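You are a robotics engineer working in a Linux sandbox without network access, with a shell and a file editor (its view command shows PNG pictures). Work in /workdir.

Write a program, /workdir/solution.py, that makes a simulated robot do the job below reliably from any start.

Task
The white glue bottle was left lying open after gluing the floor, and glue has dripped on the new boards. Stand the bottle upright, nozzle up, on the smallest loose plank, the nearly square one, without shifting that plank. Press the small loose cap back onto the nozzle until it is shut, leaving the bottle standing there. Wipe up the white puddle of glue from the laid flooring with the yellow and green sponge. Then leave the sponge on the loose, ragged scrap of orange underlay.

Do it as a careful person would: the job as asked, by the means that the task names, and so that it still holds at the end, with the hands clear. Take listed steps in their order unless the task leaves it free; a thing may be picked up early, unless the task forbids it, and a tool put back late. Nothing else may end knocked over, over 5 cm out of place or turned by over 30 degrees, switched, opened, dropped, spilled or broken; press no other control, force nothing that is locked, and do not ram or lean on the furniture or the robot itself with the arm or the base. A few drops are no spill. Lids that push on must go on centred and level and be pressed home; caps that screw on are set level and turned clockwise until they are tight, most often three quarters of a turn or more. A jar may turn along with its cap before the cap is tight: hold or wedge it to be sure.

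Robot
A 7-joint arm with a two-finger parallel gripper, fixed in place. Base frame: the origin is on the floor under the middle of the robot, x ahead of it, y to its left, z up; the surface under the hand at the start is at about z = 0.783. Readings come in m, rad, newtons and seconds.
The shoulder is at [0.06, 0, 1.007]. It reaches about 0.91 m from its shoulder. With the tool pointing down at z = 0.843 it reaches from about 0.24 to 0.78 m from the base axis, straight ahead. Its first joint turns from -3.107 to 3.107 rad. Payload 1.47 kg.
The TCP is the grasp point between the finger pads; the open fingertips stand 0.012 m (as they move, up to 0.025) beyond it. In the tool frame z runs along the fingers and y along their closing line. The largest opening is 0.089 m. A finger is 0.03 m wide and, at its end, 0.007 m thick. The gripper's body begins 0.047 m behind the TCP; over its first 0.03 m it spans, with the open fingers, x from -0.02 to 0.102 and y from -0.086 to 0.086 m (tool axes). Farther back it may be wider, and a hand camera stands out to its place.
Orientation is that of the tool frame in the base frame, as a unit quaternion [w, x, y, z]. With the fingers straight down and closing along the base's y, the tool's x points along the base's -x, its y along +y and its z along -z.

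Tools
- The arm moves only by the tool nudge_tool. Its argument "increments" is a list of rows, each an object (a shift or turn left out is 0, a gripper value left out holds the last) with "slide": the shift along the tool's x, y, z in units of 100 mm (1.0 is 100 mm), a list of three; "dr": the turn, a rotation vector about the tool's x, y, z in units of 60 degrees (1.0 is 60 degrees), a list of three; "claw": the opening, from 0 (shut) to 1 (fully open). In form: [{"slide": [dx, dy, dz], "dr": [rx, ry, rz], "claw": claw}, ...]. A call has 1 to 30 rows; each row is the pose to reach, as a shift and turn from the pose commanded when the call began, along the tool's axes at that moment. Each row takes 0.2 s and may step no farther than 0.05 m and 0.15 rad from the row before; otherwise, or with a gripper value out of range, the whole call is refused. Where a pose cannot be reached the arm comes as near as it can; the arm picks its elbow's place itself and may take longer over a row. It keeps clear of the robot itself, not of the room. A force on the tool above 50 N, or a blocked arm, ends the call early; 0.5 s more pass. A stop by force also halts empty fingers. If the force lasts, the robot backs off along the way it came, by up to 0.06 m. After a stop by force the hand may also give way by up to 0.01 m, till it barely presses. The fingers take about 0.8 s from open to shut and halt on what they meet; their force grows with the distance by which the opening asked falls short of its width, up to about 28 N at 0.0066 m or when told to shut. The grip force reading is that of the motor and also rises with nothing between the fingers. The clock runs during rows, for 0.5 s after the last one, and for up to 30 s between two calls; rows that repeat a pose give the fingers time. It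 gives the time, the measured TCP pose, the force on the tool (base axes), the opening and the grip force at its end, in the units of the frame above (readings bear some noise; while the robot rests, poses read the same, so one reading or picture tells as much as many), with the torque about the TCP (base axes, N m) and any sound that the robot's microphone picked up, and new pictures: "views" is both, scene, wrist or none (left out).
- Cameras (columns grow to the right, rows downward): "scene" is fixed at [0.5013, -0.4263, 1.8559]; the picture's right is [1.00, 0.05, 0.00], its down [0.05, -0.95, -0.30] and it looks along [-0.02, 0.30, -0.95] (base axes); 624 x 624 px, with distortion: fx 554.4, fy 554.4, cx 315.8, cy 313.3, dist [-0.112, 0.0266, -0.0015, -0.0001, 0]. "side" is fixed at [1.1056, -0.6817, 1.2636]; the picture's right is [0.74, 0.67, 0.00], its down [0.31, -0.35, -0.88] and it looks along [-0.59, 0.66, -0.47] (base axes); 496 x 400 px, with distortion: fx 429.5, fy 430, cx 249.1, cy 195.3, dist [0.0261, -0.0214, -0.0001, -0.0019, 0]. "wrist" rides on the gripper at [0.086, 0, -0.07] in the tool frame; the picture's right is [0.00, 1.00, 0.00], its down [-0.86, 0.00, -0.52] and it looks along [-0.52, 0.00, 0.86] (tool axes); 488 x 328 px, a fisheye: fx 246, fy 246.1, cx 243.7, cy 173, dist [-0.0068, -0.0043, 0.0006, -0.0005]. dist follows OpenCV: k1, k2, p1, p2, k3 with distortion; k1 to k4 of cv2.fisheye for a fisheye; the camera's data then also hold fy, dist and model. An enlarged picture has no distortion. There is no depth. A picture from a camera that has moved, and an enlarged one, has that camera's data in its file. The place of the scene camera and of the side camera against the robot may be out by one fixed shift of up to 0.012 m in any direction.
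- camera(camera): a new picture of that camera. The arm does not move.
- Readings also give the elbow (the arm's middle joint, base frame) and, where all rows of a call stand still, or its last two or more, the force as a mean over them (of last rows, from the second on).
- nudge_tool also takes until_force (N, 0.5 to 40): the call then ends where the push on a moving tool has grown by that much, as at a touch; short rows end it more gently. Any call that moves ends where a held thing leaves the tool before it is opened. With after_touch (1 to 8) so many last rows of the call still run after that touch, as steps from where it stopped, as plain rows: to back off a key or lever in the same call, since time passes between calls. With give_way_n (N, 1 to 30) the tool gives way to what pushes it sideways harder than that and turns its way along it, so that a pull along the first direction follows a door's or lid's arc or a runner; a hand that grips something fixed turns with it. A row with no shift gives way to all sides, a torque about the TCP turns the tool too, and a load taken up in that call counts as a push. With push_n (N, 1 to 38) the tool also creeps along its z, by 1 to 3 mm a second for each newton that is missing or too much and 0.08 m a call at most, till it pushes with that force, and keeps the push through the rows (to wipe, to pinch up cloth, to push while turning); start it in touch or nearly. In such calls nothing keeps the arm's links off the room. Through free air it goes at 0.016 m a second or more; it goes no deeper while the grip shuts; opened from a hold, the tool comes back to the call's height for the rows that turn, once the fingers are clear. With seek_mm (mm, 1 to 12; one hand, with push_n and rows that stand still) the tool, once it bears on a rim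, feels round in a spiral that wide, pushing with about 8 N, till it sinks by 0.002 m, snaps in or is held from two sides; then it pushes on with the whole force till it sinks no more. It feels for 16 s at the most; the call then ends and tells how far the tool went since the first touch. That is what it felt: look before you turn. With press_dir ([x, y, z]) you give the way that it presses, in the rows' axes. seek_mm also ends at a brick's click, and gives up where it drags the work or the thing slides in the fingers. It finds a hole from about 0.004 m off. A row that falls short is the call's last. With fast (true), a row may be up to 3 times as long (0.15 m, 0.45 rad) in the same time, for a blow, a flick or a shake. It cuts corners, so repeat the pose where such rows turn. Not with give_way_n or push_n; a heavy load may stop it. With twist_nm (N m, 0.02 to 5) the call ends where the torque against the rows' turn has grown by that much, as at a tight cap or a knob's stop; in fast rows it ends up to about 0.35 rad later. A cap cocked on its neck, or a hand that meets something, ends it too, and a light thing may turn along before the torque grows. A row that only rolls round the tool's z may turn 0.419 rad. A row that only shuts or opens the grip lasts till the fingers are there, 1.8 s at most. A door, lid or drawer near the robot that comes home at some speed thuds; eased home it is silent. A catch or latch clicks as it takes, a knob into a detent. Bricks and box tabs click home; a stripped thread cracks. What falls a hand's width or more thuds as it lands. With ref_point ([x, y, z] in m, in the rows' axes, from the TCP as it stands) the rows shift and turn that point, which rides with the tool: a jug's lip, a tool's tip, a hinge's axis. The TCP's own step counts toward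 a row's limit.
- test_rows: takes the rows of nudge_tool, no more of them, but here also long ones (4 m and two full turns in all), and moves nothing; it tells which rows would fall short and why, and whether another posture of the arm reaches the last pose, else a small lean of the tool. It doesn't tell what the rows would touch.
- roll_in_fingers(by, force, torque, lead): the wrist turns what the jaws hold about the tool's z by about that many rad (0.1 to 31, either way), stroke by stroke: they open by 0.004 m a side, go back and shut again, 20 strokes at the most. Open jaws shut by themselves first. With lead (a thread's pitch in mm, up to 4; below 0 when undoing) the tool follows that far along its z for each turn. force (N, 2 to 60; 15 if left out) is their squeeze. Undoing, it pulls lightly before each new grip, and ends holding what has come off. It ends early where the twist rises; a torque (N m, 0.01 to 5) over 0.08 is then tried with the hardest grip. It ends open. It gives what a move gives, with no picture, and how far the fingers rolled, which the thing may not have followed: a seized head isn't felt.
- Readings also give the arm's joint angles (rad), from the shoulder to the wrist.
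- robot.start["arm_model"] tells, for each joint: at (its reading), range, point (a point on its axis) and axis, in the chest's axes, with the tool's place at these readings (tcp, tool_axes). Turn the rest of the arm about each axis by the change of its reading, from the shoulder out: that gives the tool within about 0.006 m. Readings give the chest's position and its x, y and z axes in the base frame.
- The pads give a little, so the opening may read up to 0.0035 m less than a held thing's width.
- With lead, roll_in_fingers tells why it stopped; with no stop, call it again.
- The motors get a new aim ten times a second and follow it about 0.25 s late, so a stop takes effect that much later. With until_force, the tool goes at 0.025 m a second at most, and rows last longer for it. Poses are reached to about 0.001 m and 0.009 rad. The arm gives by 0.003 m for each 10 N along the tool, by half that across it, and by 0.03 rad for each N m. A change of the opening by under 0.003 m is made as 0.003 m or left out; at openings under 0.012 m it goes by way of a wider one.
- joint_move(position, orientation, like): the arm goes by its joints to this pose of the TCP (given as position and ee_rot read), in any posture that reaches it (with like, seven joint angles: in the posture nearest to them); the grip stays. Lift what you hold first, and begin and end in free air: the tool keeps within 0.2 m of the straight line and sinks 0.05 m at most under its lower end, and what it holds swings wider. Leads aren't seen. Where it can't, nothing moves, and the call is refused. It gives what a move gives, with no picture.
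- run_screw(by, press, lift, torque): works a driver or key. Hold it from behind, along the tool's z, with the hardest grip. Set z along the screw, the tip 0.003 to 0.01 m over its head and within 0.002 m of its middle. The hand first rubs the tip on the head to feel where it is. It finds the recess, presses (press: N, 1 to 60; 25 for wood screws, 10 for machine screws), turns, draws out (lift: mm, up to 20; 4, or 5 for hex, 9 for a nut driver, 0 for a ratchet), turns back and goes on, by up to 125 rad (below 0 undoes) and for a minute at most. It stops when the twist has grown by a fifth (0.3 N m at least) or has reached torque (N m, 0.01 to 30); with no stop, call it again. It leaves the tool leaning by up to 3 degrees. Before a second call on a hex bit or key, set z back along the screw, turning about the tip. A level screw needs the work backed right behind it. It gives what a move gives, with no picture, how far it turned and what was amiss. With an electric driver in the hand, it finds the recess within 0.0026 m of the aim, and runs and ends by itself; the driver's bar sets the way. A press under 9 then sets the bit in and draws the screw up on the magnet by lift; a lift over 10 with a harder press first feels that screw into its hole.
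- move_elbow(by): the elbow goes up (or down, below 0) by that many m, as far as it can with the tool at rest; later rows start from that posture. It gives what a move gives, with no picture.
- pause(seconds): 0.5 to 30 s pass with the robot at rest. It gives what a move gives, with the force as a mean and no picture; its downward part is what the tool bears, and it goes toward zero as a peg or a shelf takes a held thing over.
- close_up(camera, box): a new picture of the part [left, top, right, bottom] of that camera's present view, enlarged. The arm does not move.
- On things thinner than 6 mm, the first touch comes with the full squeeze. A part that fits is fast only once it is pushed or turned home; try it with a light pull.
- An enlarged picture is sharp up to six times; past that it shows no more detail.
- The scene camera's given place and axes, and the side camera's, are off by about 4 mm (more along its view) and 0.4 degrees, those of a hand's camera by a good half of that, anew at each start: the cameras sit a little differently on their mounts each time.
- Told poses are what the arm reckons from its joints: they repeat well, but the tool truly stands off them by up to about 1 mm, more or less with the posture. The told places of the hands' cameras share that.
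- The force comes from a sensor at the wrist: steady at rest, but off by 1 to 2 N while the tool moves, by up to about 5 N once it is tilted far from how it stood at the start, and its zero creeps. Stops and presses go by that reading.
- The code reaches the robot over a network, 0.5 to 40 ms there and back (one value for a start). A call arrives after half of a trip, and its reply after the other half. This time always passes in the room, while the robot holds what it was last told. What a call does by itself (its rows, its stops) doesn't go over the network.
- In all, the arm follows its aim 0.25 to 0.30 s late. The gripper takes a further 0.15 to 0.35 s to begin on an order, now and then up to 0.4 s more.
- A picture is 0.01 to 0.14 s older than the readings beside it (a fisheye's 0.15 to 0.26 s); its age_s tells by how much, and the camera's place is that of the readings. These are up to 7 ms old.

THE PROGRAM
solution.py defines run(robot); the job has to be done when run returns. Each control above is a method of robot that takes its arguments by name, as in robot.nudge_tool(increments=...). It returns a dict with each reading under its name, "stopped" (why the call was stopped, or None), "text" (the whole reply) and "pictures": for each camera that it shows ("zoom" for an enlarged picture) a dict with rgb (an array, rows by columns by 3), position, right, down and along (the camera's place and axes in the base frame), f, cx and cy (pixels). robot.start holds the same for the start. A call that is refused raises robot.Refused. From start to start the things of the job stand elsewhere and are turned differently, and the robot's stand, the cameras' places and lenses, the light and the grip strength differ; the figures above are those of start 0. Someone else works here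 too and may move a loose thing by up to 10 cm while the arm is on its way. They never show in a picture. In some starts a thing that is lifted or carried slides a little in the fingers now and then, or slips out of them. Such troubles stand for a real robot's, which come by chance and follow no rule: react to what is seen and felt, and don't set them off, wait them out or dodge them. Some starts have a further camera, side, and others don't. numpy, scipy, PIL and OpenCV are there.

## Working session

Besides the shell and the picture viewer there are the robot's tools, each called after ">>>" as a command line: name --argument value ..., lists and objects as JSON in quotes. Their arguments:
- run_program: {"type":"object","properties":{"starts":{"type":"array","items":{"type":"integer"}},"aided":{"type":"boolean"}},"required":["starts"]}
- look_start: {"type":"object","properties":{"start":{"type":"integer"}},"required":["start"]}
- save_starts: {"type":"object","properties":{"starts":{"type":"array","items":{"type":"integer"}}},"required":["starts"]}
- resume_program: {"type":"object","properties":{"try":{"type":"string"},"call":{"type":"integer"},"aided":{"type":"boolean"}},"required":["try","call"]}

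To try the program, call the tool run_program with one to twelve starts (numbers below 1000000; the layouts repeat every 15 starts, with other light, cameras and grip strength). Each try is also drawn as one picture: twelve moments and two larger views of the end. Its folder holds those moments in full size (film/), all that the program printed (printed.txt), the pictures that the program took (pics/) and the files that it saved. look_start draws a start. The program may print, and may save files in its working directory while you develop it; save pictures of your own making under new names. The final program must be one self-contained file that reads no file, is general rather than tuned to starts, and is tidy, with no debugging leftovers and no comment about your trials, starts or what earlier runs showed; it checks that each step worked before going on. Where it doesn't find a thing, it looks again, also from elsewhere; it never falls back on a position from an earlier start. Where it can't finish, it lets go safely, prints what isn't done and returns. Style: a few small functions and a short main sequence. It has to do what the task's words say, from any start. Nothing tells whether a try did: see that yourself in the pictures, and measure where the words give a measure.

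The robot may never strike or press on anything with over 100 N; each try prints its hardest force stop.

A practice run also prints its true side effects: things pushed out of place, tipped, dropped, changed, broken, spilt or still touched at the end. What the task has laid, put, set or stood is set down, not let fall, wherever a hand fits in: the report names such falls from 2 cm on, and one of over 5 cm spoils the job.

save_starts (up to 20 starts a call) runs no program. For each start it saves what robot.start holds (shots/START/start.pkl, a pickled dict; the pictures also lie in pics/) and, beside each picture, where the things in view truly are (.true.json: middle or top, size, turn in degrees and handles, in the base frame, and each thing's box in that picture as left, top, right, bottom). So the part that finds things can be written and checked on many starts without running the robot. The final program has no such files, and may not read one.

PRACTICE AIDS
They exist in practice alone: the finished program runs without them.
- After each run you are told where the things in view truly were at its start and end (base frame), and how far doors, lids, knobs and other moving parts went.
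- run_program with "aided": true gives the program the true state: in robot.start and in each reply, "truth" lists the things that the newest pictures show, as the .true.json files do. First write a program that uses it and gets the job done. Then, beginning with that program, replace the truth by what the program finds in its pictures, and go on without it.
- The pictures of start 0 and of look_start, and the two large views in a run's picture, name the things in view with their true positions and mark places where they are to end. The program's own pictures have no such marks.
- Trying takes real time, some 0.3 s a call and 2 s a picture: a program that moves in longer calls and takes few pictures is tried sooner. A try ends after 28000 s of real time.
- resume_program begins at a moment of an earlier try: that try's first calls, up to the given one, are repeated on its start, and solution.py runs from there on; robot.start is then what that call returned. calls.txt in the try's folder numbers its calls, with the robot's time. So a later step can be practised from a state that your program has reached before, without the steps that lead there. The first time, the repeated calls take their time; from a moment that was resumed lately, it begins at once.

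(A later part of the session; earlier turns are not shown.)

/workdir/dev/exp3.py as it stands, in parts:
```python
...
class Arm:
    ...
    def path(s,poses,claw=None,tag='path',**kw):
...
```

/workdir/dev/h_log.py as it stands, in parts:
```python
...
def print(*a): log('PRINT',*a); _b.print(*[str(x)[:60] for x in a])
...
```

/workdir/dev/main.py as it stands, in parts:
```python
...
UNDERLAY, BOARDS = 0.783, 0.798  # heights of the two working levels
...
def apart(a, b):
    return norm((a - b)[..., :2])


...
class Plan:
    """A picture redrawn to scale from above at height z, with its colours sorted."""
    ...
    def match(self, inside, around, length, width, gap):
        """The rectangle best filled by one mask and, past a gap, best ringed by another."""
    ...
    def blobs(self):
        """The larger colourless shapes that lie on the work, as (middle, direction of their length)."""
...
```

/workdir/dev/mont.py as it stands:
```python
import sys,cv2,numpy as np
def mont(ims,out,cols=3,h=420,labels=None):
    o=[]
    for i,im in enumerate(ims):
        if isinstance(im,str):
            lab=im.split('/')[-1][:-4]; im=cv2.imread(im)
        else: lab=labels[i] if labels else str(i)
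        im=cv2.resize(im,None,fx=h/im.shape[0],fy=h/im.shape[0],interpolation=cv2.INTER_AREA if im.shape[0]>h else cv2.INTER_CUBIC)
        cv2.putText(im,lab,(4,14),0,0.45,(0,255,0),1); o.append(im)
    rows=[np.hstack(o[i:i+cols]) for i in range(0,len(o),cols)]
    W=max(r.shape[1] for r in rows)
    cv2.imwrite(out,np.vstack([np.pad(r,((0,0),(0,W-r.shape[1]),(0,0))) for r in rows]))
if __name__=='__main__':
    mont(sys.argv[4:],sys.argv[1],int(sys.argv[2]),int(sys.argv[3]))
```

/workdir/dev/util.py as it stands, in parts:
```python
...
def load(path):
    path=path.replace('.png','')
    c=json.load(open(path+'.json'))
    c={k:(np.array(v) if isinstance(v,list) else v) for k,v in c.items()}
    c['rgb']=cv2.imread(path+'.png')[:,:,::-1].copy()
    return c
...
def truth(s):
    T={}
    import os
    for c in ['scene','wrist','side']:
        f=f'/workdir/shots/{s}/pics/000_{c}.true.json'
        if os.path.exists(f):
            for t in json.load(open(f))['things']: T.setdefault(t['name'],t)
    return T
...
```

```bash
cd /workdir; cat dev/p5_task.py; cat dev/sub.py; ls dev/*hook* 2>/dev/null
```

```text
# ---------------------------------------------------------------- the bottle

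def first_reachable(poses):
    return next((pose for pose in poses if pose.reachable()), None)


def needed(pose, name):
    if pose is None:
        raise Trouble(f"the {name} is out of reach")
    return pose


def raising_grip(bottle):
    """A grip from which the bottle can be set upright, if the arm reaches one."""
    waist = bottle.foot + WAIST * bottle.axis
    if bottle.axis[2] > 0.9:
        grips = (Pose(waist, azimuth(waist) - roll, -1.19) for roll in (1.48, -1.48, 1.1, -1.1))
    else:
        grips = (Pose(waist, bearing(-bottle.axis), lean) for lean in (0.38, 0.3, 0.21))
    return first_reachable(grip.back(-0.002) for grip in grips)


def fetching_grip(bottle):
    """A grip at the lying bottle's balance point, leaning outwards if the reach asks for it."""
    middle = bottle.foot + 0.09 * bottle.axis
    yaws = sorted([bearing(bottle.axis), bearing(-bottle.axis)], key=lambda yaw: abs(wrap(azimuth(middle) - yaw)))
    return first_reachable(Pose(middle, yaw, lean).back(-0.002) for yaw in yaws for lean in np.arange(0, 0.7, 0.08))


def take_bottle(arm, bottle, gripper):
    """Approach, look again from near and grip; gives the bottle's pose in the tool frame."""
    distance = 0.1 if bottle.axis[2] > 0.9 else 0.07
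    arm.approach(needed(gripper(bottle), "bottle"), distance)
    bottle = bottle_near(arm.picture("wrist"), bottle)
    grip = needed(gripper(bottle), "bottle")
    arm.approach(grip, distance - 0.01)
    arm.take(grip, 0, 0.054, 0.065)
    return arm.pose.holding(bottle)


def free_spot(plan, bottle, cap):
    """The roomiest pose on the bare underlay from which the lying bottle can be raised."""
    taken = ndimage.binary_opening(~plan.orange, iterations=3)
    for s in np.arange(0, NOZZLE, 0.01):
        taken &= apart(plan.points, bottle.foot + s * bottle.axis) > 0.055
    if cap.score > CLEAR:
        taken |= apart(plan.points, cap.foot) < 0.02
    room = ndimage.distance_transform_edt(~taken) * plan.cell
    feet = plan.points[room > 0.02][::3]
    spots = []
    for swing in np.radians(np.arange(-60, 61, 10)):
        axis = heading(bearing(bottle.axis) + swing)
        margins = [ndimage.map_coordinates(room, (feet + s * axis - plan.points[0, 0]).T[1::-1] / plan.cell, order=0) - r
                   for s, r in [(0.01, 0.04), (0.06, 0.03), (WAIST, 0.055), (0.18, 0.025), (NOZZLE, 0.005)]]
        spots += [Solid(margin - 0.005 * abs(swing), at(foot, UNDERLAY + 0.0305), axis)
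                  for margin, foot in zip(np.min(margins, 0), feet) if margin > 0]
    for spot in sorted(spots, key=lambda spot: -spot.score):
        grip = raising_grip(spot)
        if grip and grip.spare > 0.05 and abs(grip.roll) < 2.6:
            return spot
    raise Trouble("there is no room to raise the bottle")


def fetch_bottle(arm, bottle, plank):
    """Lay the bottle where the hand can get round it."""
    pic = arm.look_at((plank.middle + 2 * bottle.foot) / 3)
    spot = free_spot(Plan(pic, UNDERLAY), bottle, cap_in(arm, pic))
    held = take_bottle(arm, bottle, fetching_grip)
    arm.shift(0.035 * UP, step=0.01)
    pose = arm.pose
    pose = pose._replace(yaw=pose.yaw + bearing(spot.axis) - bearing(pose.carrying(held).axis))
    arm.set_down(pose._replace(place=spot.foot - pose.axes @ held.foot))


def stand_bottle(arm, bottle, spot, clearance=0.024):
    """Raise the bottle about its foot, carry it low to a spot on the boards' level and set it down."""
    held = take_bottle(arm, bottle, raising_grip)
    roll = np.copysign(1.48, arm.pose.roll)
    arm.shift(0.035 * UP, step=0.01)
    arm.go(upright(held, at(arm.pose.carrying(held).foot, BOARDS + clearance), roll), pivot=held.foot)
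    held = bottle_in_hand(arm, held)
    arm.go(upright(held, at(arm.pose.carrying(held).foot, BOARDS + clearance), roll))
    if Plan(arm.picture("scene"), BOARDS, spot[:2], 0.035).orange.mean() > 0.1:
        raise Trouble("the plank is not where it was seen")
    arm.go(upright(held, at(spot, BOARDS + clearance), roll), step=0.02)
    arm.set_down(upright(bottle_in_hand(arm, held), at(spot, BOARDS), roll))


def examine_bottle(arm, plank, bottle):
    """Whether the bottle stands on the plank, and its pose from a closer look."""
    offset = heading(plank.yaw + np.array([0, np.pi / 2])) @ (bottle.foot - plank.middle)
    if bottle.axis[2] > 0.9 and np.all(abs(offset) < (0.045, 0.03)):
        arm.hover(Pose(bottle.foot, azimuth(bottle.foot), 0))
        return True, neck_near(arm, bottle._replace(foot=at(bottle.foot, BOARDS)))
    return False, bottle_near(arm.look_at(bottle.foot + 0.1 * bottle.axis), bottle)


# ---------------------------------------------------------------- the cap

def roomiest(poses, bottle):
    """The first reachable pose that leaves the standing bottle ample room, or else the most."""
    return max((pose for pose in poses if pose.reachable() and pose.room(bottle) > 0.003),
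               key=lambda pose: min(pose.room(bottle), 0.035), default=None)


def cap_grip(cap, bottle):
    """A grip across the cap that keeps the hand clear of the bottle, if there is one."""
    if abs(cap.axis[2]) < 0.5:
        tips = at(cap.foot + 0.02 * cap.axis, cap.foot[2] - 0.007)
        grips = [Pose(tips, bearing(side * cap.axis), 0) for side in (1, -1)]
    else:
        tips = cap.foot + 0.0135 * cap.axis - 0.003 * UP
        grips = [Pose(tips, azimuth(tips) + side * roll, lean)
                 for lean, roll, side in product((0, -0.3, 0.3), np.arange(0, 2.8, 0.45), (1, -1))]
    return roomiest([grip.back(TIP) for grip in grips], bottle)


def cap_near(arm, bottle, cap):
    """The cap's exact pose, seen from where the hand is about to take it, or else from past the bottle."""
    grip = cap_grip(cap, bottle)
    if grip:
        arm.approach(grip, 0.07)
    else:
        arm.hover(Pose(cap.foot, bearing(cap.foot - bottle.foot), 0))
    return confirm(cap_in(arm, arm.picture("wrist"), middle=cap.foot[:2], reach=0.05, cell=0.001), "cap", 0.55)


def take_cap(arm, cap, bottle):
    """Grip the cap with the fingertips; gives its pose in the tool frame."""
    grip = needed(cap_grip(cap, bottle), "cap")
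    arm.approach(grip, 0.04)
    arm.grip(0.035)
    arm.take(grip, 0, 0.009, 0.019)
    held = arm.pose.holding(cap)
    return held._replace(foot=held.foot * [1, 0, 1], axis=unit(held.axis * [1, 0, 1]))


def bare_floor(arm, plank, taken):
    """The spot nearest to the plank on a wide, bare stretch of the laid boards, well away from a taken one."""
    plan = Plan(next(arm.views()), BOARDS)
    room = ndimage.distance_transform_edt(ndimage.binary_closing(plan.wood, iterations=2)) * plan.cell
    labels = ndimage.label(room > 0.03)[0]
    laid = labels == np.bincount(labels[labels > 0], minlength=1).argmax()
    spots = plan.points[laid & (room > 0.085) & (abs(apart(plan.points, SHOULDER) - 0.47) < 0.15)
                        & (apart(plan.points, taken) > 0.18)]
    return needed(min(spots, key=partial(apart, plank.middle), default=None), "bare floor")


def free_cap(arm, bottle, cap, plank):
    """Set the bottle aside, and move the cap, which has come to lie too near it, out into the open."""
    aside = bottle._replace(foot=bare_floor(arm, plank, cap.foot))
    stand_bottle(arm, bottle, aside.foot, 0.045)
    spot = bare_floor(arm, plank, aside.foot)
    take_cap(arm, cap_near(arm, aside, cap), aside)
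    arm.go(arm.pose.aloft())
    arm.set_down(Pose(at(spot, arm.picked.place[2]), azimuth(spot) - arm.picked.roll, arm.picked.lean))


def press_cap(arm, held, bottle, roll):
    """Feel the held cap over the nozzle and press it until it snaps shut."""
    for offset in (0, 0.0025, -0.0025, 0.005, -0.005):
        pose = upright(held, bottle.foot + (NOZZLE + 0.03) * UP, roll)
        look = pose._replace(place=bottle.foot + 0.2 * UP - pose.axes @ (0.025, 0, 0.105))
        corner = look._replace(place=at(look.place, max(pose.place[2], look.place[2])))
        arm.go(corner)
        arm.go(look)
        bottle, held = neck_near(arm, bottle), cap_in_hand(arm, held)
        arm.go(corner)
        pose = upright(held, bottle.foot + (NOZZLE + 0.005) * UP, roll)
        arm.go(pose.moved(offset * heading(pose.yaw)), step=0.01)
        if not arm.shift(-0.014 * UP, step=0.002, until_force=3):
            for force in (18, 25):
                arm.shift(-0.022 * UP, step=0.003, until_force=force)
                if "snap" in str(arm.state.get("heard")):
                    return arm.release(0.04)
        arm.go(pose, step=0.01)
    raise Trouble("the cap did not snap shut")


def cap_bottle(arm, bottle, cap):
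    """Bring the cap from wherever it is and shut it; one that is upside down is only laid on its side."""
    held = take_cap(arm, cap, bottle)
    arm.shift(0.03 * UP, step=0.01)
    if arm.pose.carrying(held).axis[2] < -0.5:
        arm.go(arm.pose._replace(lean=0.9))
        return arm.set_down(arm.picked._replace(lean=0.9), 0.02)
    arm.go(arm.pose.aloft())
    held = cap_in_hand(arm, held)
    roll = 0 if held.axis[2] < -0.95 else np.copysign(1.48, arm.pose.roll)
    arm.go(upright(held, at(bottle.foot, HIGH + (0.03 if roll else -0.035)), roll))
    press_cap(arm, held, bottle, roll)


# ---------------------------------------------------------------- the sponge

def sponge_grip(sponge, bottle):
    tips = at(sponge.middle, BOARDS + 0.016)
    grips = [Pose(tips, sponge.yaw + half, lean).back(0.02) for lean in (0, 0.25, 0.5) for half in (0, np.pi)]
    return needed(roomiest(sorted(grips, key=lambda grip: (grip.lean, abs(grip.roll))), bottle), "sponge")


def take_sponge(arm, sponge, bottle):
    """Approach, look again from near, grip and lift."""
    arm.approach(sponge_grip(sponge, bottle), 0.12)
    grip = sponge_grip(confirm(sponge_in(arm, arm.picture("wrist")), "sponge"), bottle)
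    arm.approach(grip, 0.09)
    arm.go(grip.back(0.05))
    arm.take(grip, 0.046, 0.04, 0.06)
    arm.shift(0.04 * UP, step=0.01)
    arm.go(arm.pose.aloft())


def turned(grip, point, yaw):
    """The hand with the sponge over a point and along a direction, with the wrist least twisted."""
    return min((grip._replace(place=at(point, grip.place[2]), yaw=yaw + half) for half in (0, np.pi)),
               key=lambda pose: abs(pose.roll))


def glue_left(arm, middle):
    """Points of glue and of underlay round the puddle's place, from three looks past the held sponge."""
    yaw, glue, underlay = azimuth(middle), [], []
    for offset in (-0.11, 0, 0.11):
        spot = middle + offset * heading(yaw)
        arm.go(peeking(spot, yaw, 0))
        plan = Plan(arm.picture("wrist"), BOARDS, middle[:2], 0.25, 0.002)
        strip = abs((plan.points - spot) @ heading(yaw)) < 0.056
        glue.append(plan.points[plan.smears(strip) & (apart(plan.points, middle) < 0.145)])
        underlay.append(plan.points[plan.orange])
    return np.vstack(glue), np.vstack(underlay)


def lanes(glue, underlay, yaw):
    """How much underlay the sponge would touch, and its strokes, to and fro, over the glue."""
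    axes = heading(np.array([yaw, yaw + np.pi / 2]))
    low, high = np.percentile(glue @ axes.T, [0, 100], axis=0)
    middle, (reach, aside) = (low + high) / 2, (high - low) / 2 - (0, 0.01)
    offsets = [0, 0, aside, -aside, 0] if aside > 0.008 else [0, 0]
    touched = np.all(abs(underlay @ axes.T - middle) < (reach + 0.1, max(offsets) + 0.04), 1).sum()
    return touched, yaw, [(middle + [(-way * (reach + 0.05), offset), (way * (reach + 0.005), offset)]) @ axes
                          for offset, way in zip(offsets, cycle((1, -1)))]


def stroke(arm, over, start, end):
    """Set the sponge down at one point and draw it slowly, pressed on the boards, to another."""
    for height in (arm.place[2], over.place[2] + 0.015):
        arm.go(over._replace(place=at(start, height)))
    arm.shift(-0.03 * UP, step=0.004, until_force=3)
    for point in np.linspace(start, end, int(apart(start, end) / 0.06) + 2)[1:]:
        arm.go(over._replace(place=at(point, arm.place[2])), step=0.0022, push_n=7,
               press_dir=list(-UP @ over.axes))
    arm.shift(0.02 * UP, step=0.01)


def wipe(arm, puddle):
    """Wipe patch after patch, along the puddle's length if the underlay allows, until no glue shows."""
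    swings = sorted(np.arange(-1.5, 1.6, 0.25), key=abs)
    for _ in range(6):
        glue, underlay = glue_left(arm, puddle.middle)
        if len(glue) < DROP:
            return
        patch = max((glue[apart(glue, point) < 0.055] for point in glue[::5]), key=len)
        touched, yaw, strokes = min((lanes(patch, underlay, puddle.yaw + swing) for swing in swings),
                                    key=lambda plan: plan[0] // 10)
        if touched > 10 and len(glue) < 8 * DROP:
            return
        for start, end in strokes:
            stroke(arm, turned(arm.picked, patch.mean(0), yaw), start, end)
        arm.shift(0.04 * UP)
    if len(glue_left(arm, puddle.middle)[0]) > 8 * DROP:
        raise Trouble("glue is left on the boards")


def stow_sponge(arm, scrap):
    """Set the held sponge on the scrap, lengthwise and flat as far as the reach allows."""
    tips = at(scrap.middle, BOARDS + 0.019)
    swings = sorted(np.arange(-1.5, 1.6, 0.15), key=abs)
    poses = (Pose(tips, scrap.yaw + half + swing, arm.picked.lean + tilt).back(0.02)
             for tilt, swing, half in product(np.arange(0, 0.7, 0.1), swings, (0, np.pi))
             if np.cos(scrap.yaw + half + swing - azimuth(tips)) > -0.1)
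    pose = needed(first_reachable(poses), "scrap")
    arm.go(peeking(tips, azimuth(tips), 0.35))
    if Plan(arm.picture("wrist"), BOARDS, tips[:2], 0.025, 0.001).orange.mean() < 0.9:
        raise Trouble("the scrap is not where it was seen")
    arm.go(pose.moved(0.05 * UP))
    arm.set_down(pose)


# ---------------------------------------------------------------- the job

STEPS = ["standing the bottle on the plank", "shutting the cap", "wiping up the glue",
         "leaving the sponge on the scrap"]


def advance(arm, job):
    """Look at how things stand, and do the first step that is still open."""
    job["puddle"] = job["puddle"] or find(arm, "puddle", puddle_in)
    plank = find(arm, "plank", plank_in)
    placed, bottle = find(arm, "bottle", bottle_in, partial(examine_bottle, arm, plank))
    job["done"] = int(placed)
    if not placed:
        if not raising_grip(bottle):
            return fetch_bottle(arm, bottle, plank)
        return stand_bottle(arm, bottle, confirm(plank_in(arm, arm.look_at(plank.middle)), "plank").middle)

    cap = cap_on(arm, bottle)
    if cap.score < CLEAR or cap.foot[2] > BOARDS + SEAT + 0.002:
        cap = cap if cap.score > CLEAR else find(arm, "cap", cap_in, partial(cap_near, arm, bottle))
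        return cap_bottle(arm, bottle, cap) if cap_grip(cap, bottle) else free_cap(arm, bottle, cap, plank)

    job["done"] = 2 + job["wiped"]
    sponge, scrap = find(arm, "sponge", sponge_in), find(arm, "scrap", scrap_in)
    if job["wiped"] and apart(sponge.middle, scrap.middle) < 0.04:
        job["done"] = 4
        return
    scrap = confirm(scrap_in(arm, arm.look_at(scrap.middle)), "scrap")
    take_sponge(arm, sponge, bottle)
    if not job["wiped"]:
        wipe(arm, job["puddle"])
        job["wiped"] = True
    stow_sponge(arm, scrap)


def run(robot):
    arm, job = Arm(robot), {"done": 0, "puddle": None, "wiped": False}
    for _ in range(ROUNDS):
        try:
            advance(arm, job)
        except (Trouble, robot.Refused) as trouble:
            print("Looking again:", trouble)
            arm.let_go()
        if job["done"] == len(STEPS):
            print("The job is done.")
            return
    print("Not done:", "; ".join(STEPS[job["done"]:]))
def sub(f,a,b):
    f='/workdir/dev/'+{1:'p1_geometry.py',2:'p2_vision.py',3:'p3_arm.py',4:'p4_find.py',5:'p5_task.py'}.get(f,f)
    s=open(f).read(); assert s.count(a)==1,(f,a,s.count(a)); open(f,'w').write(s.replace(a,b))
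def redef(f,name,new):
    """replace a top-level def (or method if new is indented)"""
    import re
    f='/workdir/dev/'+{1:'p1_geometry.py',2:'p2_vision.py',3:'p3_arm.py',4:'p4_find.py',5:'p5_task.py'}[f]
    s=open(f).read(); ind=re.match(r' *',new).group(0) if new else ''
    m=re.search(r'^'+ind+r'def '+name+r'\(.*?\n(?=\n+'+(r' {0,4}' if ind else '')+r'\S|\n*\Z)',s,re.S|re.M)
    assert m,name
    open(f,'w').write(s[:m.start()]+new+s[m.end():])
```

```bash
cd /workdir; cat dev/h_log.py; cat dev/stat.py; cat dev/show.sh dev/L.sh; cat dev/t_near.py; cat dev/util.py; ls runs | tail -20
```

```text
# ---- dev hooks
import json as _json, time as _time, builtins as _b
np.set_printoptions(precision=4,suppress=True,linewidth=200)
_log=open('log.txt','w'); T={}; _t0=_time.time()
def log(*a): _b.print(*a,file=_log,flush=True)
def print(*a): log('PRINT',*a); _b.print(*[str(x)[:60] for x in a])
class Spy:
    def __init__(s,robot): s.r=robot; s.start=robot.start; s.Refused=robot.Refused; s.n=0; s.note(robot.start)
    def note(s,r):
        for t in r.get('truth',[]): T[t['name']]=t
    def __getattr__(s,n):
        def call(**kw):
            s.n+=1
            try: r=getattr(s.r,n)(**kw)
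            except s.Refused as e: log('  REFUSED',n,str(e)[:200]); raise
            s.note(r)
            if 'position' in r and n not in ('camera','close_up'):
                ex={k:v for k,v in r.items() if k in('heard',) or 'reach' in k}
                log(f'  {s.n} {n[:5]}',r['clock'],r['position'],'q',np.round(r['joint angles'],1).tolist(),'F',r['wrist_force'],r['opening'],r['grasp_force'],{k:v for k,v in kw.items() if k in('until_force','push_n')} or '',(r['stopped'] or '')[:50],ex or '')
            return r
        return call
def _wrap(name,true=None):
    f=globals()[name]
    def g(*a,**k):
        r=f(*a,**k); extra=''
        if true in T and hasattr(r,'score') and r[1] is not None:
            c=r.middle if isinstance(r,Patch) else None
            if c is None:
                s=a[0].pose.carrying(r) if 'in_hand' in name else r
                c=s.foot+s.axis*(0.0135 if 'cap' in true else 0.119)
            extra=f'err {np.round((c-T[true]["centre"])*1000,1)} tilt {T[true].get("tilt")}'
        log(f'{name} [{_time.time()-_t0:.0f}s]',(len(r[0]) if name=='glue_left' else (round(float(r.score),2),*r[1:]) if hasattr(r,'score') else r),extra)
        return r
    globals()[name]=g
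for _n,_t in [('plank_in','short plank'),('puddle_in',0),('scrap_in','underlay scrap'),('sponge_in','sponge'),('bottle_in','floor glue bottle'),('cap_in','nozzle cap'),('bottle_near','floor glue bottle'),('bottle_in_hand','floor glue bottle'),('bare_floor',0),('neck_near','floor glue bottle'),('cap_on','nozzle cap'),('cap_in_hand','nozzle cap'),('free_spot',0),('glue_left',0),('resting',0)]:
    if _n in globals(): _wrap(_n,_t)
_confirm=confirm
ROUNDS=9
def confirm(found,name,least=CLEAR):
    if found.score<least: log('CONFIRM FAILS',name,found)
    return _confirm(found,name,least)
_run=run
def run(robot):
    import traceback
    r=Spy(robot)
    try: prepare(r); _run(r)
    except Exception as e: log(traceback.format_exc()); _b.print('CRASH',repr(e)[:100])
    _b.print(f'real {_time.time()-_t0:.0f}s')
def prepare(robot): pass
import sys,glob,re,numpy as np,collections
D=collections.defaultdict(list)
for f in sorted(glob.glob(f'/workdir/runs/{sys.argv[1]}*/log.txt')):
    for l in open(f):
        m=re.match(r'(\w+) \[\d+s\] \(([\d.]+),',l)
        if m:
            e=re.search(r'err \[(.*?)\]',l); e=np.array(e.group(1).split(),float) if e else None
            D[m.group(1)].append((float(m.group(2)),e))
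for k,v in D.items():
    s=np.array([x[0] for x in v]); 
    if k=='resting' or v[0][1] is None: print(k,len(v),np.histogram(s,np.arange(.3,1.01,.05))[0]); continue
    v=[x for x in v if x[1] is not None]; s=np.array([x[0] for x in v])
    e=np.array([x[1] for x in v]); ok=np.linalg.norm(e[:,:2],axis=1)<40
    print(k,len(v),'true',np.percentile(s[ok],[0,10,50,100]).round(2) if ok.any() else '','err mean',e[ok].mean(0).round(1),'max',abs(e[ok]).max(0) if ok.any() else '','false',np.sort(s[~ok])[-4:])
#!/bin/bash
# show.sh run from to : perception lines
grep -v '^  [0-9]\|^resting' /workdir/runs/$1/log.txt | sed 's/array//g; s/np.float64//g; s/  */ /g' | sed -n "${2:-1},${3:-40}p" | cut -c1-170
#!/bin/bash
sed 's/ q \[[^]]*\] F/ F/; s/array//g; s/np.float[0-9]*//g; s/  */ /g; s/[()]//g; s/\(\.[0-9]\{3\}\)[0-9]*/\1/g; s/stopped in row//; s/the force on the tool changed by//; s/{.until_force.: /uf/' | grep -v '^resting' | cut -c1-${1:-130}
import sys,time,glob; sys.path.insert(0,'/workdir/dev')
from util import load,shot,truth,overlay,mont
exec(open('/workdir/dev/main.py').read())
np.set_printoptions(precision=4,suppress=True,linewidth=200)
def Z(d,n): return load(glob.glob(f'/workdir/runs/{d}/pics/{n:03d}_*.png')[0])
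z=Z('015_start112',67); b=Solid(0,np.array([0.5896, 0.0362, 0.8131]),np.array([ 0.6772, 0.7358, 0])); ims=[]
shifts = 0.008 * np.array([EAST, NORTH, unit(b.foot + 0.1 * b.axis - z["position"])]); tilts=[0.04 * np.cross(UP, b.axis), 0.01 * UP]
for r in [fit(z,BOTTLE,b,shifts*.1,np.array(tilts)*.1,[.002,.001]),fit(z,BOTTLE,b,shifts,tilts,[.008,.004,.002,.001])]:
    print(r); p,_,v=outline(BOTTLE,z['position'],r.foot[None],r.axis[None]); ims.append(overlay(z,p[0],v[0],2))
ims+=[cv2.imread('/workdir/runs/015_start114/pics/078_scene.png'),cv2.imread('/workdir/runs/015_start114/pics/089_scene.png')]
mont(ims,'/workdir/pics/m.png',2,500)
import json,cv2,numpy as np,pickle,sys
sys.path.insert(0,'/workdir/dev')
from base import project
from mont import mont
def load(path):
    path=path.replace('.png','')
    c=json.load(open(path+'.json'))
    c={k:(np.array(v) if isinstance(v,list) else v) for k,v in c.items()}
    c['rgb']=cv2.imread(path+'.png')[:,:,::-1].copy()
    return c
def shot(s): return pickle.load(open(f'/workdir/shots/{s}/start.pkl','rb'))
def truth(s):
    T={}
    import os
    for c in ['scene','wrist','side']:
        f=f'/workdir/shots/{s}/pics/000_{c}.true.json'
        if os.path.exists(f):
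            for t in json.load(open(f))['things']: T.setdefault(t['name'],t)
    return T
def overlay(pic,pts,w,scale=1):
    import vis
    im=cv2.resize(pic['rgb'][:,:,::-1].copy(),None,fx=scale,fy=scale,interpolation=cv2.INTER_CUBIC)
    for (u,v),k in zip(vis.project(pic,pts),w):
        if k>0 and abs(u)<3000: cv2.circle(im,(int(((u+.5)*scale-.5)*16),int(((v+.5)*scale-.5)*16)),20,(255,0,0) if k==1 else (0,160,0),-1,cv2.LINE_AA,4)
    return im
014_start106
014_start107
015_start102
015_start104
015_start107
015_start108
015_start109
015_start110
015_start111
015_start112
015_start113
015_start114
016_start108
016_start109
016_start112
016_start114
016_start115
016_start116
016_start117
016_start118
```

View /workdir/start0/pics/000_scene.png

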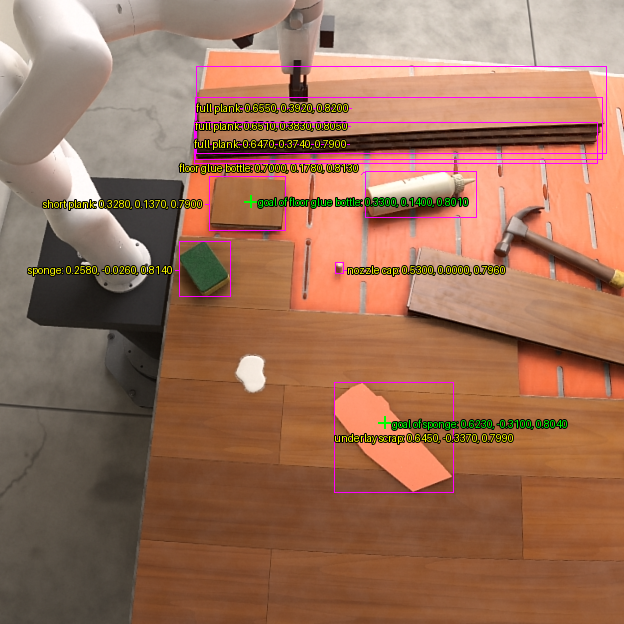

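```bash
cd /workdir; python dev/stat.py '01[456]'; grep -h "puddle_in" runs/01[456]*/log.txt | cut -c1-30 | awk '{print $3}' | sort | uniq -c; dev/show.sh 016_start116 1 40 | dev/L.sh; ls runs/016_start116/pics | grep png | head -40 | tr '\n' ' '
```

```text
puddle_in 26 [0 0 0 0 0 0 0 0 0 0 0 0 0 0]
plank_in 453 true [0.69 0.8  0.89 0.97] err mean [-1.6  2.3  8. ] max [14.  14.5  8. ] false [0.53 0.53 0.56 0.57]
resting 963 [152  56  17  49  44  50  66 150  87  18   0   0   0   0]
bottle_in 222 true [0.38 0.51 0.65 0.73] err mean [-3.3  2.7  0.9] max [21.2 25.6 15.5] false [0.28 0.28 0.29 0.45]
bottle_near 137 true [0.5  0.56 0.61 0.72] err mean [0.2 1.  1.2] max [ 9.1 12.3  9.7] false []
cap_in 180 true [0.32 0.63 0.71 0.77] err mean [-1.7  0.2 -3. ] max [28.5 14.8 20.3] false [0.6  0.6  0.61 0.61]
free_spot 26 [0 0 0 0 0 0 0 0 0 0 0 0 0 0]
neck_near 124 true [0.47 0.5  0.55 0.63] err mean [-0.7 -0.4  0. ] max [2.4 2.1 0. ] false []
cap_on 102 true [0.16 0.56 0.61 0.67] err mean [-3.9  1.4 20.4] max [ 33.2  20.7 220.2] false [0.23 0.24 0.26 0.26]
cap_in_hand 48 true [0.46 0.49 0.56 0.62] err mean [-0.9 -0.3  0.3] max [2.4 2.4 2.3] false []
sponge_in 105 true [0.9  0.93 0.95 0.98] err mean [-1.2 -0.9 13.5] max [17.  18.2 14. ] false []
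scrap_in 132 true [0.72 0.82 0.92 0.95] err mean [-6.7 -1.3 -1. ] max [30.5 21.5  1. ] false []
bottle_in_hand 26 true [0.38 0.42 0.46 0.5 ] err mean [0.3 0.4 2.6] max [ 1.4  4.  39.1] false []
     26 (1.0,
puddle_in [7s] 1.0, [ 0.373, -0.320, 0.798 ], -1.321 
plank_in [12s] 0.96, [0.333, 0.047, 0.798], 0.0 err [ 5. 10. 8.] tilt 0
plank_in [21s] 0.96, [0.333, 0.047, 0.798], 0.0 err [ 5. 10. 8.] tilt 0
bottle_in [31s] 0.26, [ 0.884, -0.054, 0.798 ], [0., 0., 1.] err [ 184.8 -132.8 104. ] tilt 90
plank_in [37s] 0.95, [0.333, 0.047, 0.798], 0.0 err [ 5. 10. 8.] tilt 0
bottle_in [49s] 0.45, [ 0.678, -0.148, 0.813], [ 0.973, -0.227, -0. ] err [ 94.5 -253.9 0.5] tilt 90
plank_in [57s] 0.96, [0.329, 0.043, 0.798], 0.0 err [1. 6. 8.] tilt 0
bottle_in [63s] 0.51, [0.581, 0.051, 0.828], [0.956, 0.291, 0. ] err [-4.7 7.8 15.5] tilt 90
bottle_near [67s] 0.58, [0.586, 0.043, 0.811], [ 0.956, 0.291, -0.001 ] err [-0. 0.6 -1.8] tilt 90
cap_in [76s] 0.73, [ 0.529, -0.101, 0.783 ], [0., 0., 1.] err [-0.1 -1.7 0.5] tilt 0
free_spot [76s] 0.03, [ 0.488 , -0.017 , 0.813], [0.682, 0.731 , 0. ] 
bottle_near [80s] 0.66, [0.585, 0.043, 0.813], [0.957, 0.289, 0.002] err [-0.6 -0.1 0.8] tilt 90
plank_in [93s] 0.95, [0.333, 0.046, 0.798 ], 0.0 err [5.2 9.6 8. ] tilt 0
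plank_in [99s] 0.96, [0.333, 0.047, 0.798], 0.0 err [ 5. 10. 8.] tilt 0
bottle_in [101s] 0.66, [ 0.495, -0.007, 0.813], [0.690, 0.723, 0. ] err [7.3 7.9 0.5] tilt 90
bottle_near [105s] 0.61, [ 0.489, -0.015, 0.811 ], [ 0.681, 0.731, -0.000] err [ 0.5 0.4 -2.2] tilt 90
plank_in [110s] 0.93, [0.330, 0.038, 0.798 ], 0.0 err [2.5 1.5 8. ] tilt 0
CONFIRM FAILS bottle Solidscore=0.402, foot=[ 0.495, -0.007, 0.815], axis=[ 0.689, 0.724, -0.000]
PRINT Looking again: the bottle is not where it was seen
plank_in [123s] 0.96, [0.332, 0.046 , 0.798 ], 0.0 err [4.8 9. 8. ] tilt 0
plank_in [131s] 0.95, [0.332, 0.046 , 0.798 ], 0.0 err [4.8 9. 8. ] tilt 0
bottle_in [134s] 0.66, [ 0.495 , -0.007, 0.813], [0.690, 0.723, 0. ] err [7.1 8. 0.5] tilt 90
bottle_near [138s] 0.62, [ 0.489 , -0.016, 0.810], [0.685, 0.727, 0.002] err [ 0.6 -0.6 -2.5] tilt 90
plank_in [142s] 0.93, [0.330, 0.038, 0.798 ], 0.0 err [2.5 1.5 8. ] tilt 0
CONFIRM FAILS bottle Solidscore=0.406, foot=[ 0.498, -0.006 , 0.817], axis=[0.688, 0.725, 0.005]
PRINT Looking again: the bottle is not where it was seen
plank_in [153s] 0.96, [0.332, 0.046 , 0.798 ], 0.0 err [4.8 9. 8. ] tilt 0
plank_in [161s] 0.96, [0.332, 0.046 , 0.798 ], 0.0 err [4.8 9. 8. ] tilt 0
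bottle_in [164s] 0.66, [ 0.495 , -0.007, 0.813], [0.690, 0.723, 0. ] err [7.1 8. 0.5] tilt 90
bottle_near [168s] 0.62, [ 0.487, -0.015, 0.811], [0.685, 0.727, 0.001] err [-1. 0.2 -1.5] tilt 90
plank_in [172s] 0.94, [0.332 , 0.038, 0.798 ], 0.0 err [4. 1.5 8. ] tilt 0
CONFIRM FAILS bottle Solidscore=0.396, foot=[ 0.494, -0.007, 0.815], axis=[0.691, 0.722, 0.005 ]
PRINT Looking again: the bottle is not where it was seen
plank_in [187s] 0.96, [0.332, 0.046 , 0.798 ], 0.0 err [4.8 9. 8. ] tilt 0
plank_in [192s] 0.96, [0.333, 0.047, 0.798], 0.0 err [ 5. 10. 8.] tilt 0
bottle_in [194s] 0.66, [ 0.495, -0.007, 0.813], [0.690, 0.723, 0. ] err [7.2 8. 0.5] tilt 90
bottle_near [197s] 0.61, [ 0.487, -0.016 , 0.810], [ 0.682, 0.731, -0.000] err [-1.1 0. -2.6] tilt 90
plank_in [201s] 0.95, [0.329 , 0.038, 0.798 ], 0.0 err [1. 1.5 8. ] tilt 0
bottle_near [207s] 0.66, [ 0.489 , -0.016, 0.814], [ 0.684, 0.729 , -0.000] err [ 0.5 -0.8 1.4] tilt 90
bottle_in_hand [213s] 0.43, [ 0.106, -0.000, 0.045], [-0.926, -0.001 , -0.375] err [1.1 2.2 8.3] tilt 0
000_scene.png 000_side.png 000_wrist.png 006_scene.png 007_scene.png 008_scene.png 009_zoom.png 010_zoom.png 011_zoom.png 012_zoom.png 013_zoom.png 014_zoom.png 021_scene.png 022_zoom.png 023_zoom.png 024_zoom.png 025_zoom.png 026_zoom.png 027_zoom.png 034_wrist.png 035_zoom.png 036_zoom.png 037_zoom.png 038_zoom.png 045_wrist.png 051_wrist.png 052_zoom.png 059_wrist.png 076_scene.png 077_scene.png 078_zoom.png 084_wrist.png 090_wrist.png 097_wrist.png 107_scene.png 108_scene.png 109_zoom.png 115_wrist.png 120_wrist.png 128_wrist.png 
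```

```bash
cd /workdir; cat dev/t_z.py; python dev/t_z.py 016_start116 8 9 21 22 97
```

```text
import sys,glob,json; sys.path.insert(0,'/workdir/dev')
from util import *
d=sys.argv[1]; ims=[]
for n in sys.argv[2:]:
    f=glob.glob(f'/workdir/runs/{d}/pics/{int(n):03d}_*.png')[0]; im=cv2.imread(f); cv2.putText(im,n,(5,30),0,1,(0,0,255),2); ims.append(im)
mont(ims,'/workdir/pics/m.png',4,330)
```

View /workdir/pics/m.png

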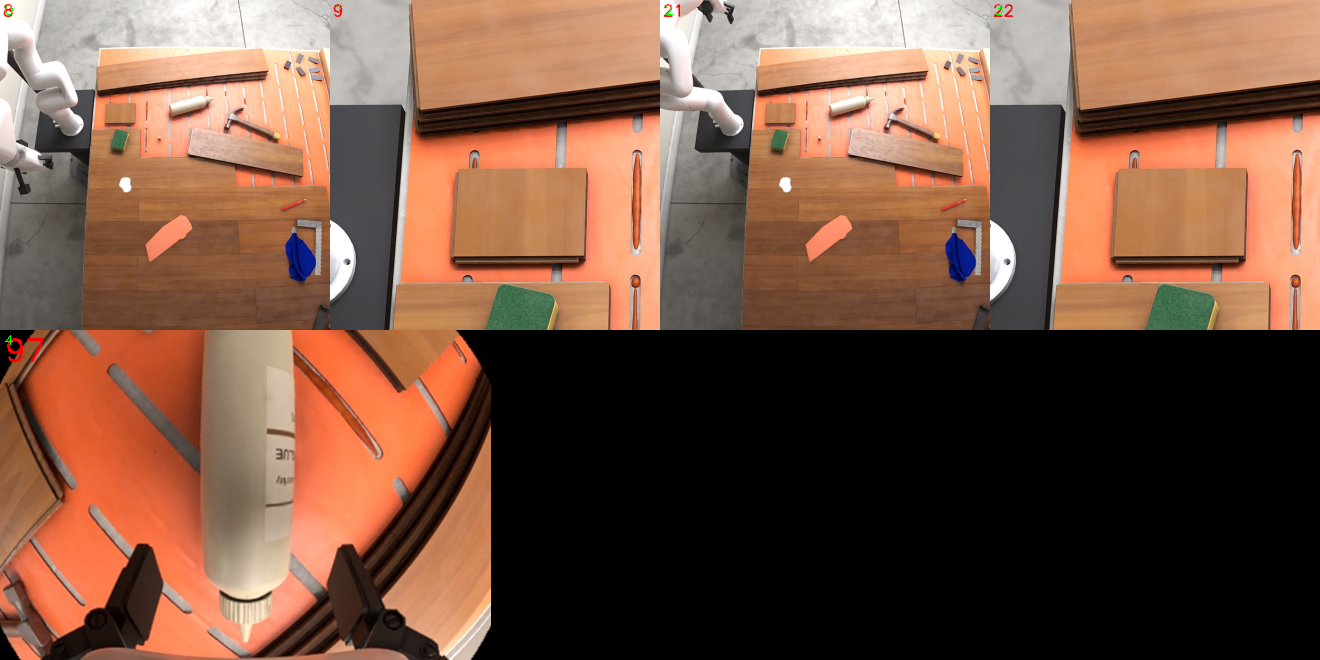

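```bash
cd /workdir; grep "^resting" runs/016_start116/log.txt | head -12 | dev/L.sh 200;grep "^resting" runs/016_start116/log.txt | head -12 | sed 's/array//g;s/np.float64//g' | cut -c1-150; cat > dev/t_x.py <<'E'
import sys,time,glob; sys.path.insert(0,'/workdir/dev')
from util import load,shot,truth,overlay,mont
exec(open('/workdir/dev/main.py').read())
np.set_printoptions(precision=4,suppress=True,linewidth=200)
def Z(d,n): return load(glob.glob(f'/workdir/runs/{d}/pics/{n:03d}_*.png')[0])
pic=Z('016_start116',8)
plan=Plan(pic,BOARDS+.03)
print(plan.match(plan.pale, ~plan.pale & plan.seen, 0.2, 0.05, 0.01)); print(list(plan.blobs()))
im=np.dstack([plan.pale,plan.drab,plan.yellow]).astype(np.uint8)*255
mont([im[::-1].copy()]+[Z('016_start116',n)['rgb'][:,:,::-1].copy() for n in (10,11,12,13,14)],'/workdir/pics/m.png',3,400)
E
python dev/t_x.py
```

```text
resting [24s] (0.24, ([0.3944, 0.108 , 0.8285]), ([-0.9954, -0.0962,  0.    ])) 
resting [25s] (0.13, ([ 0.3962, -0.3378,  0.783 ]), ([0., 0., 1.])) 
resting [26s] (0.14, ([ 0.6931, -0.1709,  0.8285]), ([ 0.839 ,  0.5441, -0.    ])) 
resting [28s] (0.26, ([ 0.8848, -0.0548,  0.798 ]), ([0., 0., 1.])) 
resting [29s] (0.25, ([0.5519, 0.0787, 0.783 ]), ([0., 0., 1.])) 
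resting [31s] (0.22, ([ 0.686 , -0.0794,  0.8135]), ([0.9829, 0.1841, 0.    ])) 
resting [40s] (0.22, ([0.4273, 0.1251, 0.8135]), ([-0.9897,  0.1435,  0.    ])) 
resting [42s] (0.13, ([ 0.3963, -0.338 ,  0.783 ]), ([0., 0., 1.])) 
resting [45s] (0.45, ([ 0.6786, -0.1488,  0.8135]), ([ 0.9738, -0.2274, -0.    ])) 
resting [47s] (0.26, ([ 0.8846, -0.055 ,  0.798 ]), ([0., 0., 1.])) 
resting [48s] (0.26, ([0.5517, 0.0787, 0.783 ]), ([0., 0., 1.])) 
resting [49s] (0.21, ([ 0.6858, -0.0792,  0.8135]), ([0.9835, 0.1811, 0.    ])) 
Patch(score=np.float32(0.6742213), middle=array([ 0.7739, -0.1027,  0.828 ]), yaw=np.float64(-0.2617993877991497))
[(array([ 0.378 , -0.3262,  0.828 ]), array([ 0.221 , -0.9753,  0.    ])), (array([ 0.7639, -0.132 ,  0.828 ]), array([-0.9996, -0.0286,  0.    ])), (array([0.9012, 0.0053, 0.828 ]), array([0.9895, 0.1445, 0.    ])), (array([0.5772, 0.1057, 0.828 ]), array([-0.9611,  0.2762, -0.    ]))]
```

View /workdir/pics/m.png

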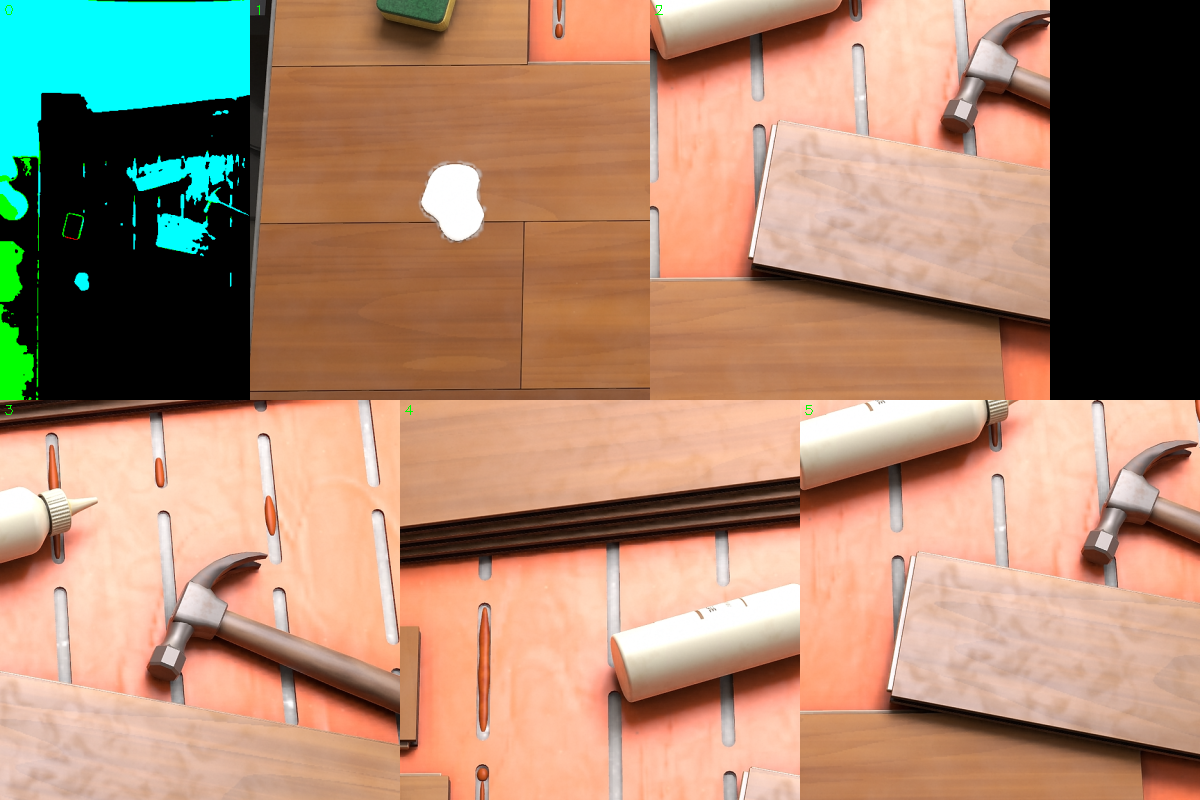

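```bash
cd /workdir; cat > dev/t_x.py <<'E'
import sys,time,glob,re; sys.path.insert(0,'/workdir/dev')
from util import load,shot,truth,overlay,mont
exec(open('/workdir/dev/main.py').read())
np.set_printoptions(precision=3,suppress=True,linewidth=200)
def Z(d,n): return load(glob.glob(f'/workdir/runs/{d}/pics/{n:03d}_*.png')[0])
cases=[(s,load(f'/workdir/shots/{s}/pics/000_scene.png'),np.array(truth(s)['floor glue bottle']['centre'])) for s in range(55) if 'floor glue bottle' in truth(s)]
cases.append((116,Z('016_start116',8),np.array([.7,.078,.813])))
from multiprocessing import Pool
def one(c):
    s,pic,t=c
    plan=Plan(pic,BOARDS+.03); out=[]
    near=apart(plan.points,t-[.02,0.006,0])<.015
    for th in (.82,.88,.92):
        m=plan.pale&(plan.tint>th)
        r=plan.match(m,~m&plan.seen,.2,.05,.01); out.append((round(float(r.score),2),int(apart(r.middle,t)*1000)))
    return s,round(float(np.median(plan.tint[near])),2),out
with Pool(4) as p:
    R=p.map(one,cases)
print(sorted(r[1] for r in R))
for r in R:
    if any(o[1]>50 or o[0]<.7 for o in r[2]): print(r)
E
nproc; time python dev/t_x.py
```

```text
2
[0.89, 0.89, 0.89, 0.9, 0.91, 0.91, 0.91, 0.91, 0.92, 0.92, 0.92, 0.92, 0.92, 0.94, 0.94, 0.94, 0.94, 0.94, 0.94, 0.94, 0.94, 0.95, 0.95, 0.95, 0.95, 0.95, 0.95, 0.96, 0.96, 0.96, 0.96, 0.96, 0.96, 0.97, 0.97, 0.97, 0.97, 0.97, 0.98, 0.98, 0.98, 0.98, 0.98, 0.99, 0.99, 0.99, 0.99, 0.99, 1.0, 1.0, 1.0, 1.0, 1.0, 1.0, 1.02, 1.05]
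(0, 0.92, [(0.9, 18), (0.8, 19), (0.59, 22)])
(2, 0.92, [(0.89, 19), (0.7, 21), (0.68, 614)])
(4, 0.97, [(0.91, 18), (0.81, 18), (0.65, 19)])
(7, 0.95, [(0.91, 10), (0.84, 10), (0.67, 13)])
(10, 0.9, [(0.92, 17), (0.85, 19), (0.63, 24)])
(11, 0.95, [(0.92, 20), (0.82, 19), (0.65, 20)])
(14, 0.92, [(0.9, 7), (0.89, 521), (0.9, 522)])
(16, 0.94, [(0.9, 10), (0.8, 11), (0.63, 13)])
(18, 0.97, [(0.88, 10), (0.72, 10), (0.52, 357)])
(19, 0.94, [(0.91, 25), (0.78, 25), (0.57, 28)])
(21, 0.94, [(0.92, 29), (0.81, 28), (0.64, 31)])
(22, 0.97, [(0.94, 21), (0.89, 22), (0.82, 525)])
(23, 0.94, [(0.92, 23), (0.83, 24), (0.66, 25)])
(24, 0.96, [(0.91, 19), (0.83, 19), (0.68, 20)])
(26, 0.89, [(0.89, 16), (0.73, 19), (0.56, 578)])
(27, 0.96, [(0.92, 16), (0.83, 17), (0.67, 17)])
(28, 0.92, [(0.91, 22), (0.81, 22), (0.68, 681)])
(31, 0.91, [(0.85, 13), (0.63, 15), (0.44, 525)])
(32, 0.98, [(0.91, 7), (0.82, 7), (0.66, 6)])
(33, 0.94, [(0.89, 14), (0.72, 14), (0.58, 340)])
(34, 1.0, [(0.61, 529), (0.64, 24), (0.74, 16)])
(36, 0.94, [(0.91, 19), (0.82, 18), (0.58, 740)])
(38, 0.89, [(0.85, 12), (0.58, 15), (0.48, 852)])
(39, 0.91, [(0.88, 19), (0.73, 20), (0.58, 575)])
(41, 0.94, [(0.89, 21), (0.73, 23), (0.56, 26)])
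(45, 0.89, [(0.86, 15), (0.66, 18), (0.53, 539)])
(46, 0.91, [(0.88, 11), (0.7, 13), (0.6, 660)])
(48, 0.92, [(0.9, 15), (0.77, 16), (0.57, 624)])
(49, 0.96, [(0.79, 528), (0.79, 13), (0.78, 531)])
(51, 0.97, [(0.9, 26), (0.76, 27), (0.62, 846)])
(53, 0.96, [(0.86, 17), (0.54, 17), (0.42, 685)])
(54, 0.91, [(0.89, 16), (0.66, 268), (0.72, 311)])
(116, 0.95, [(0.67, 195), (0.88, 11), (0.78, 13)])
real	1m21.502s
user	2m33.701s
sys	0m2.187s
```

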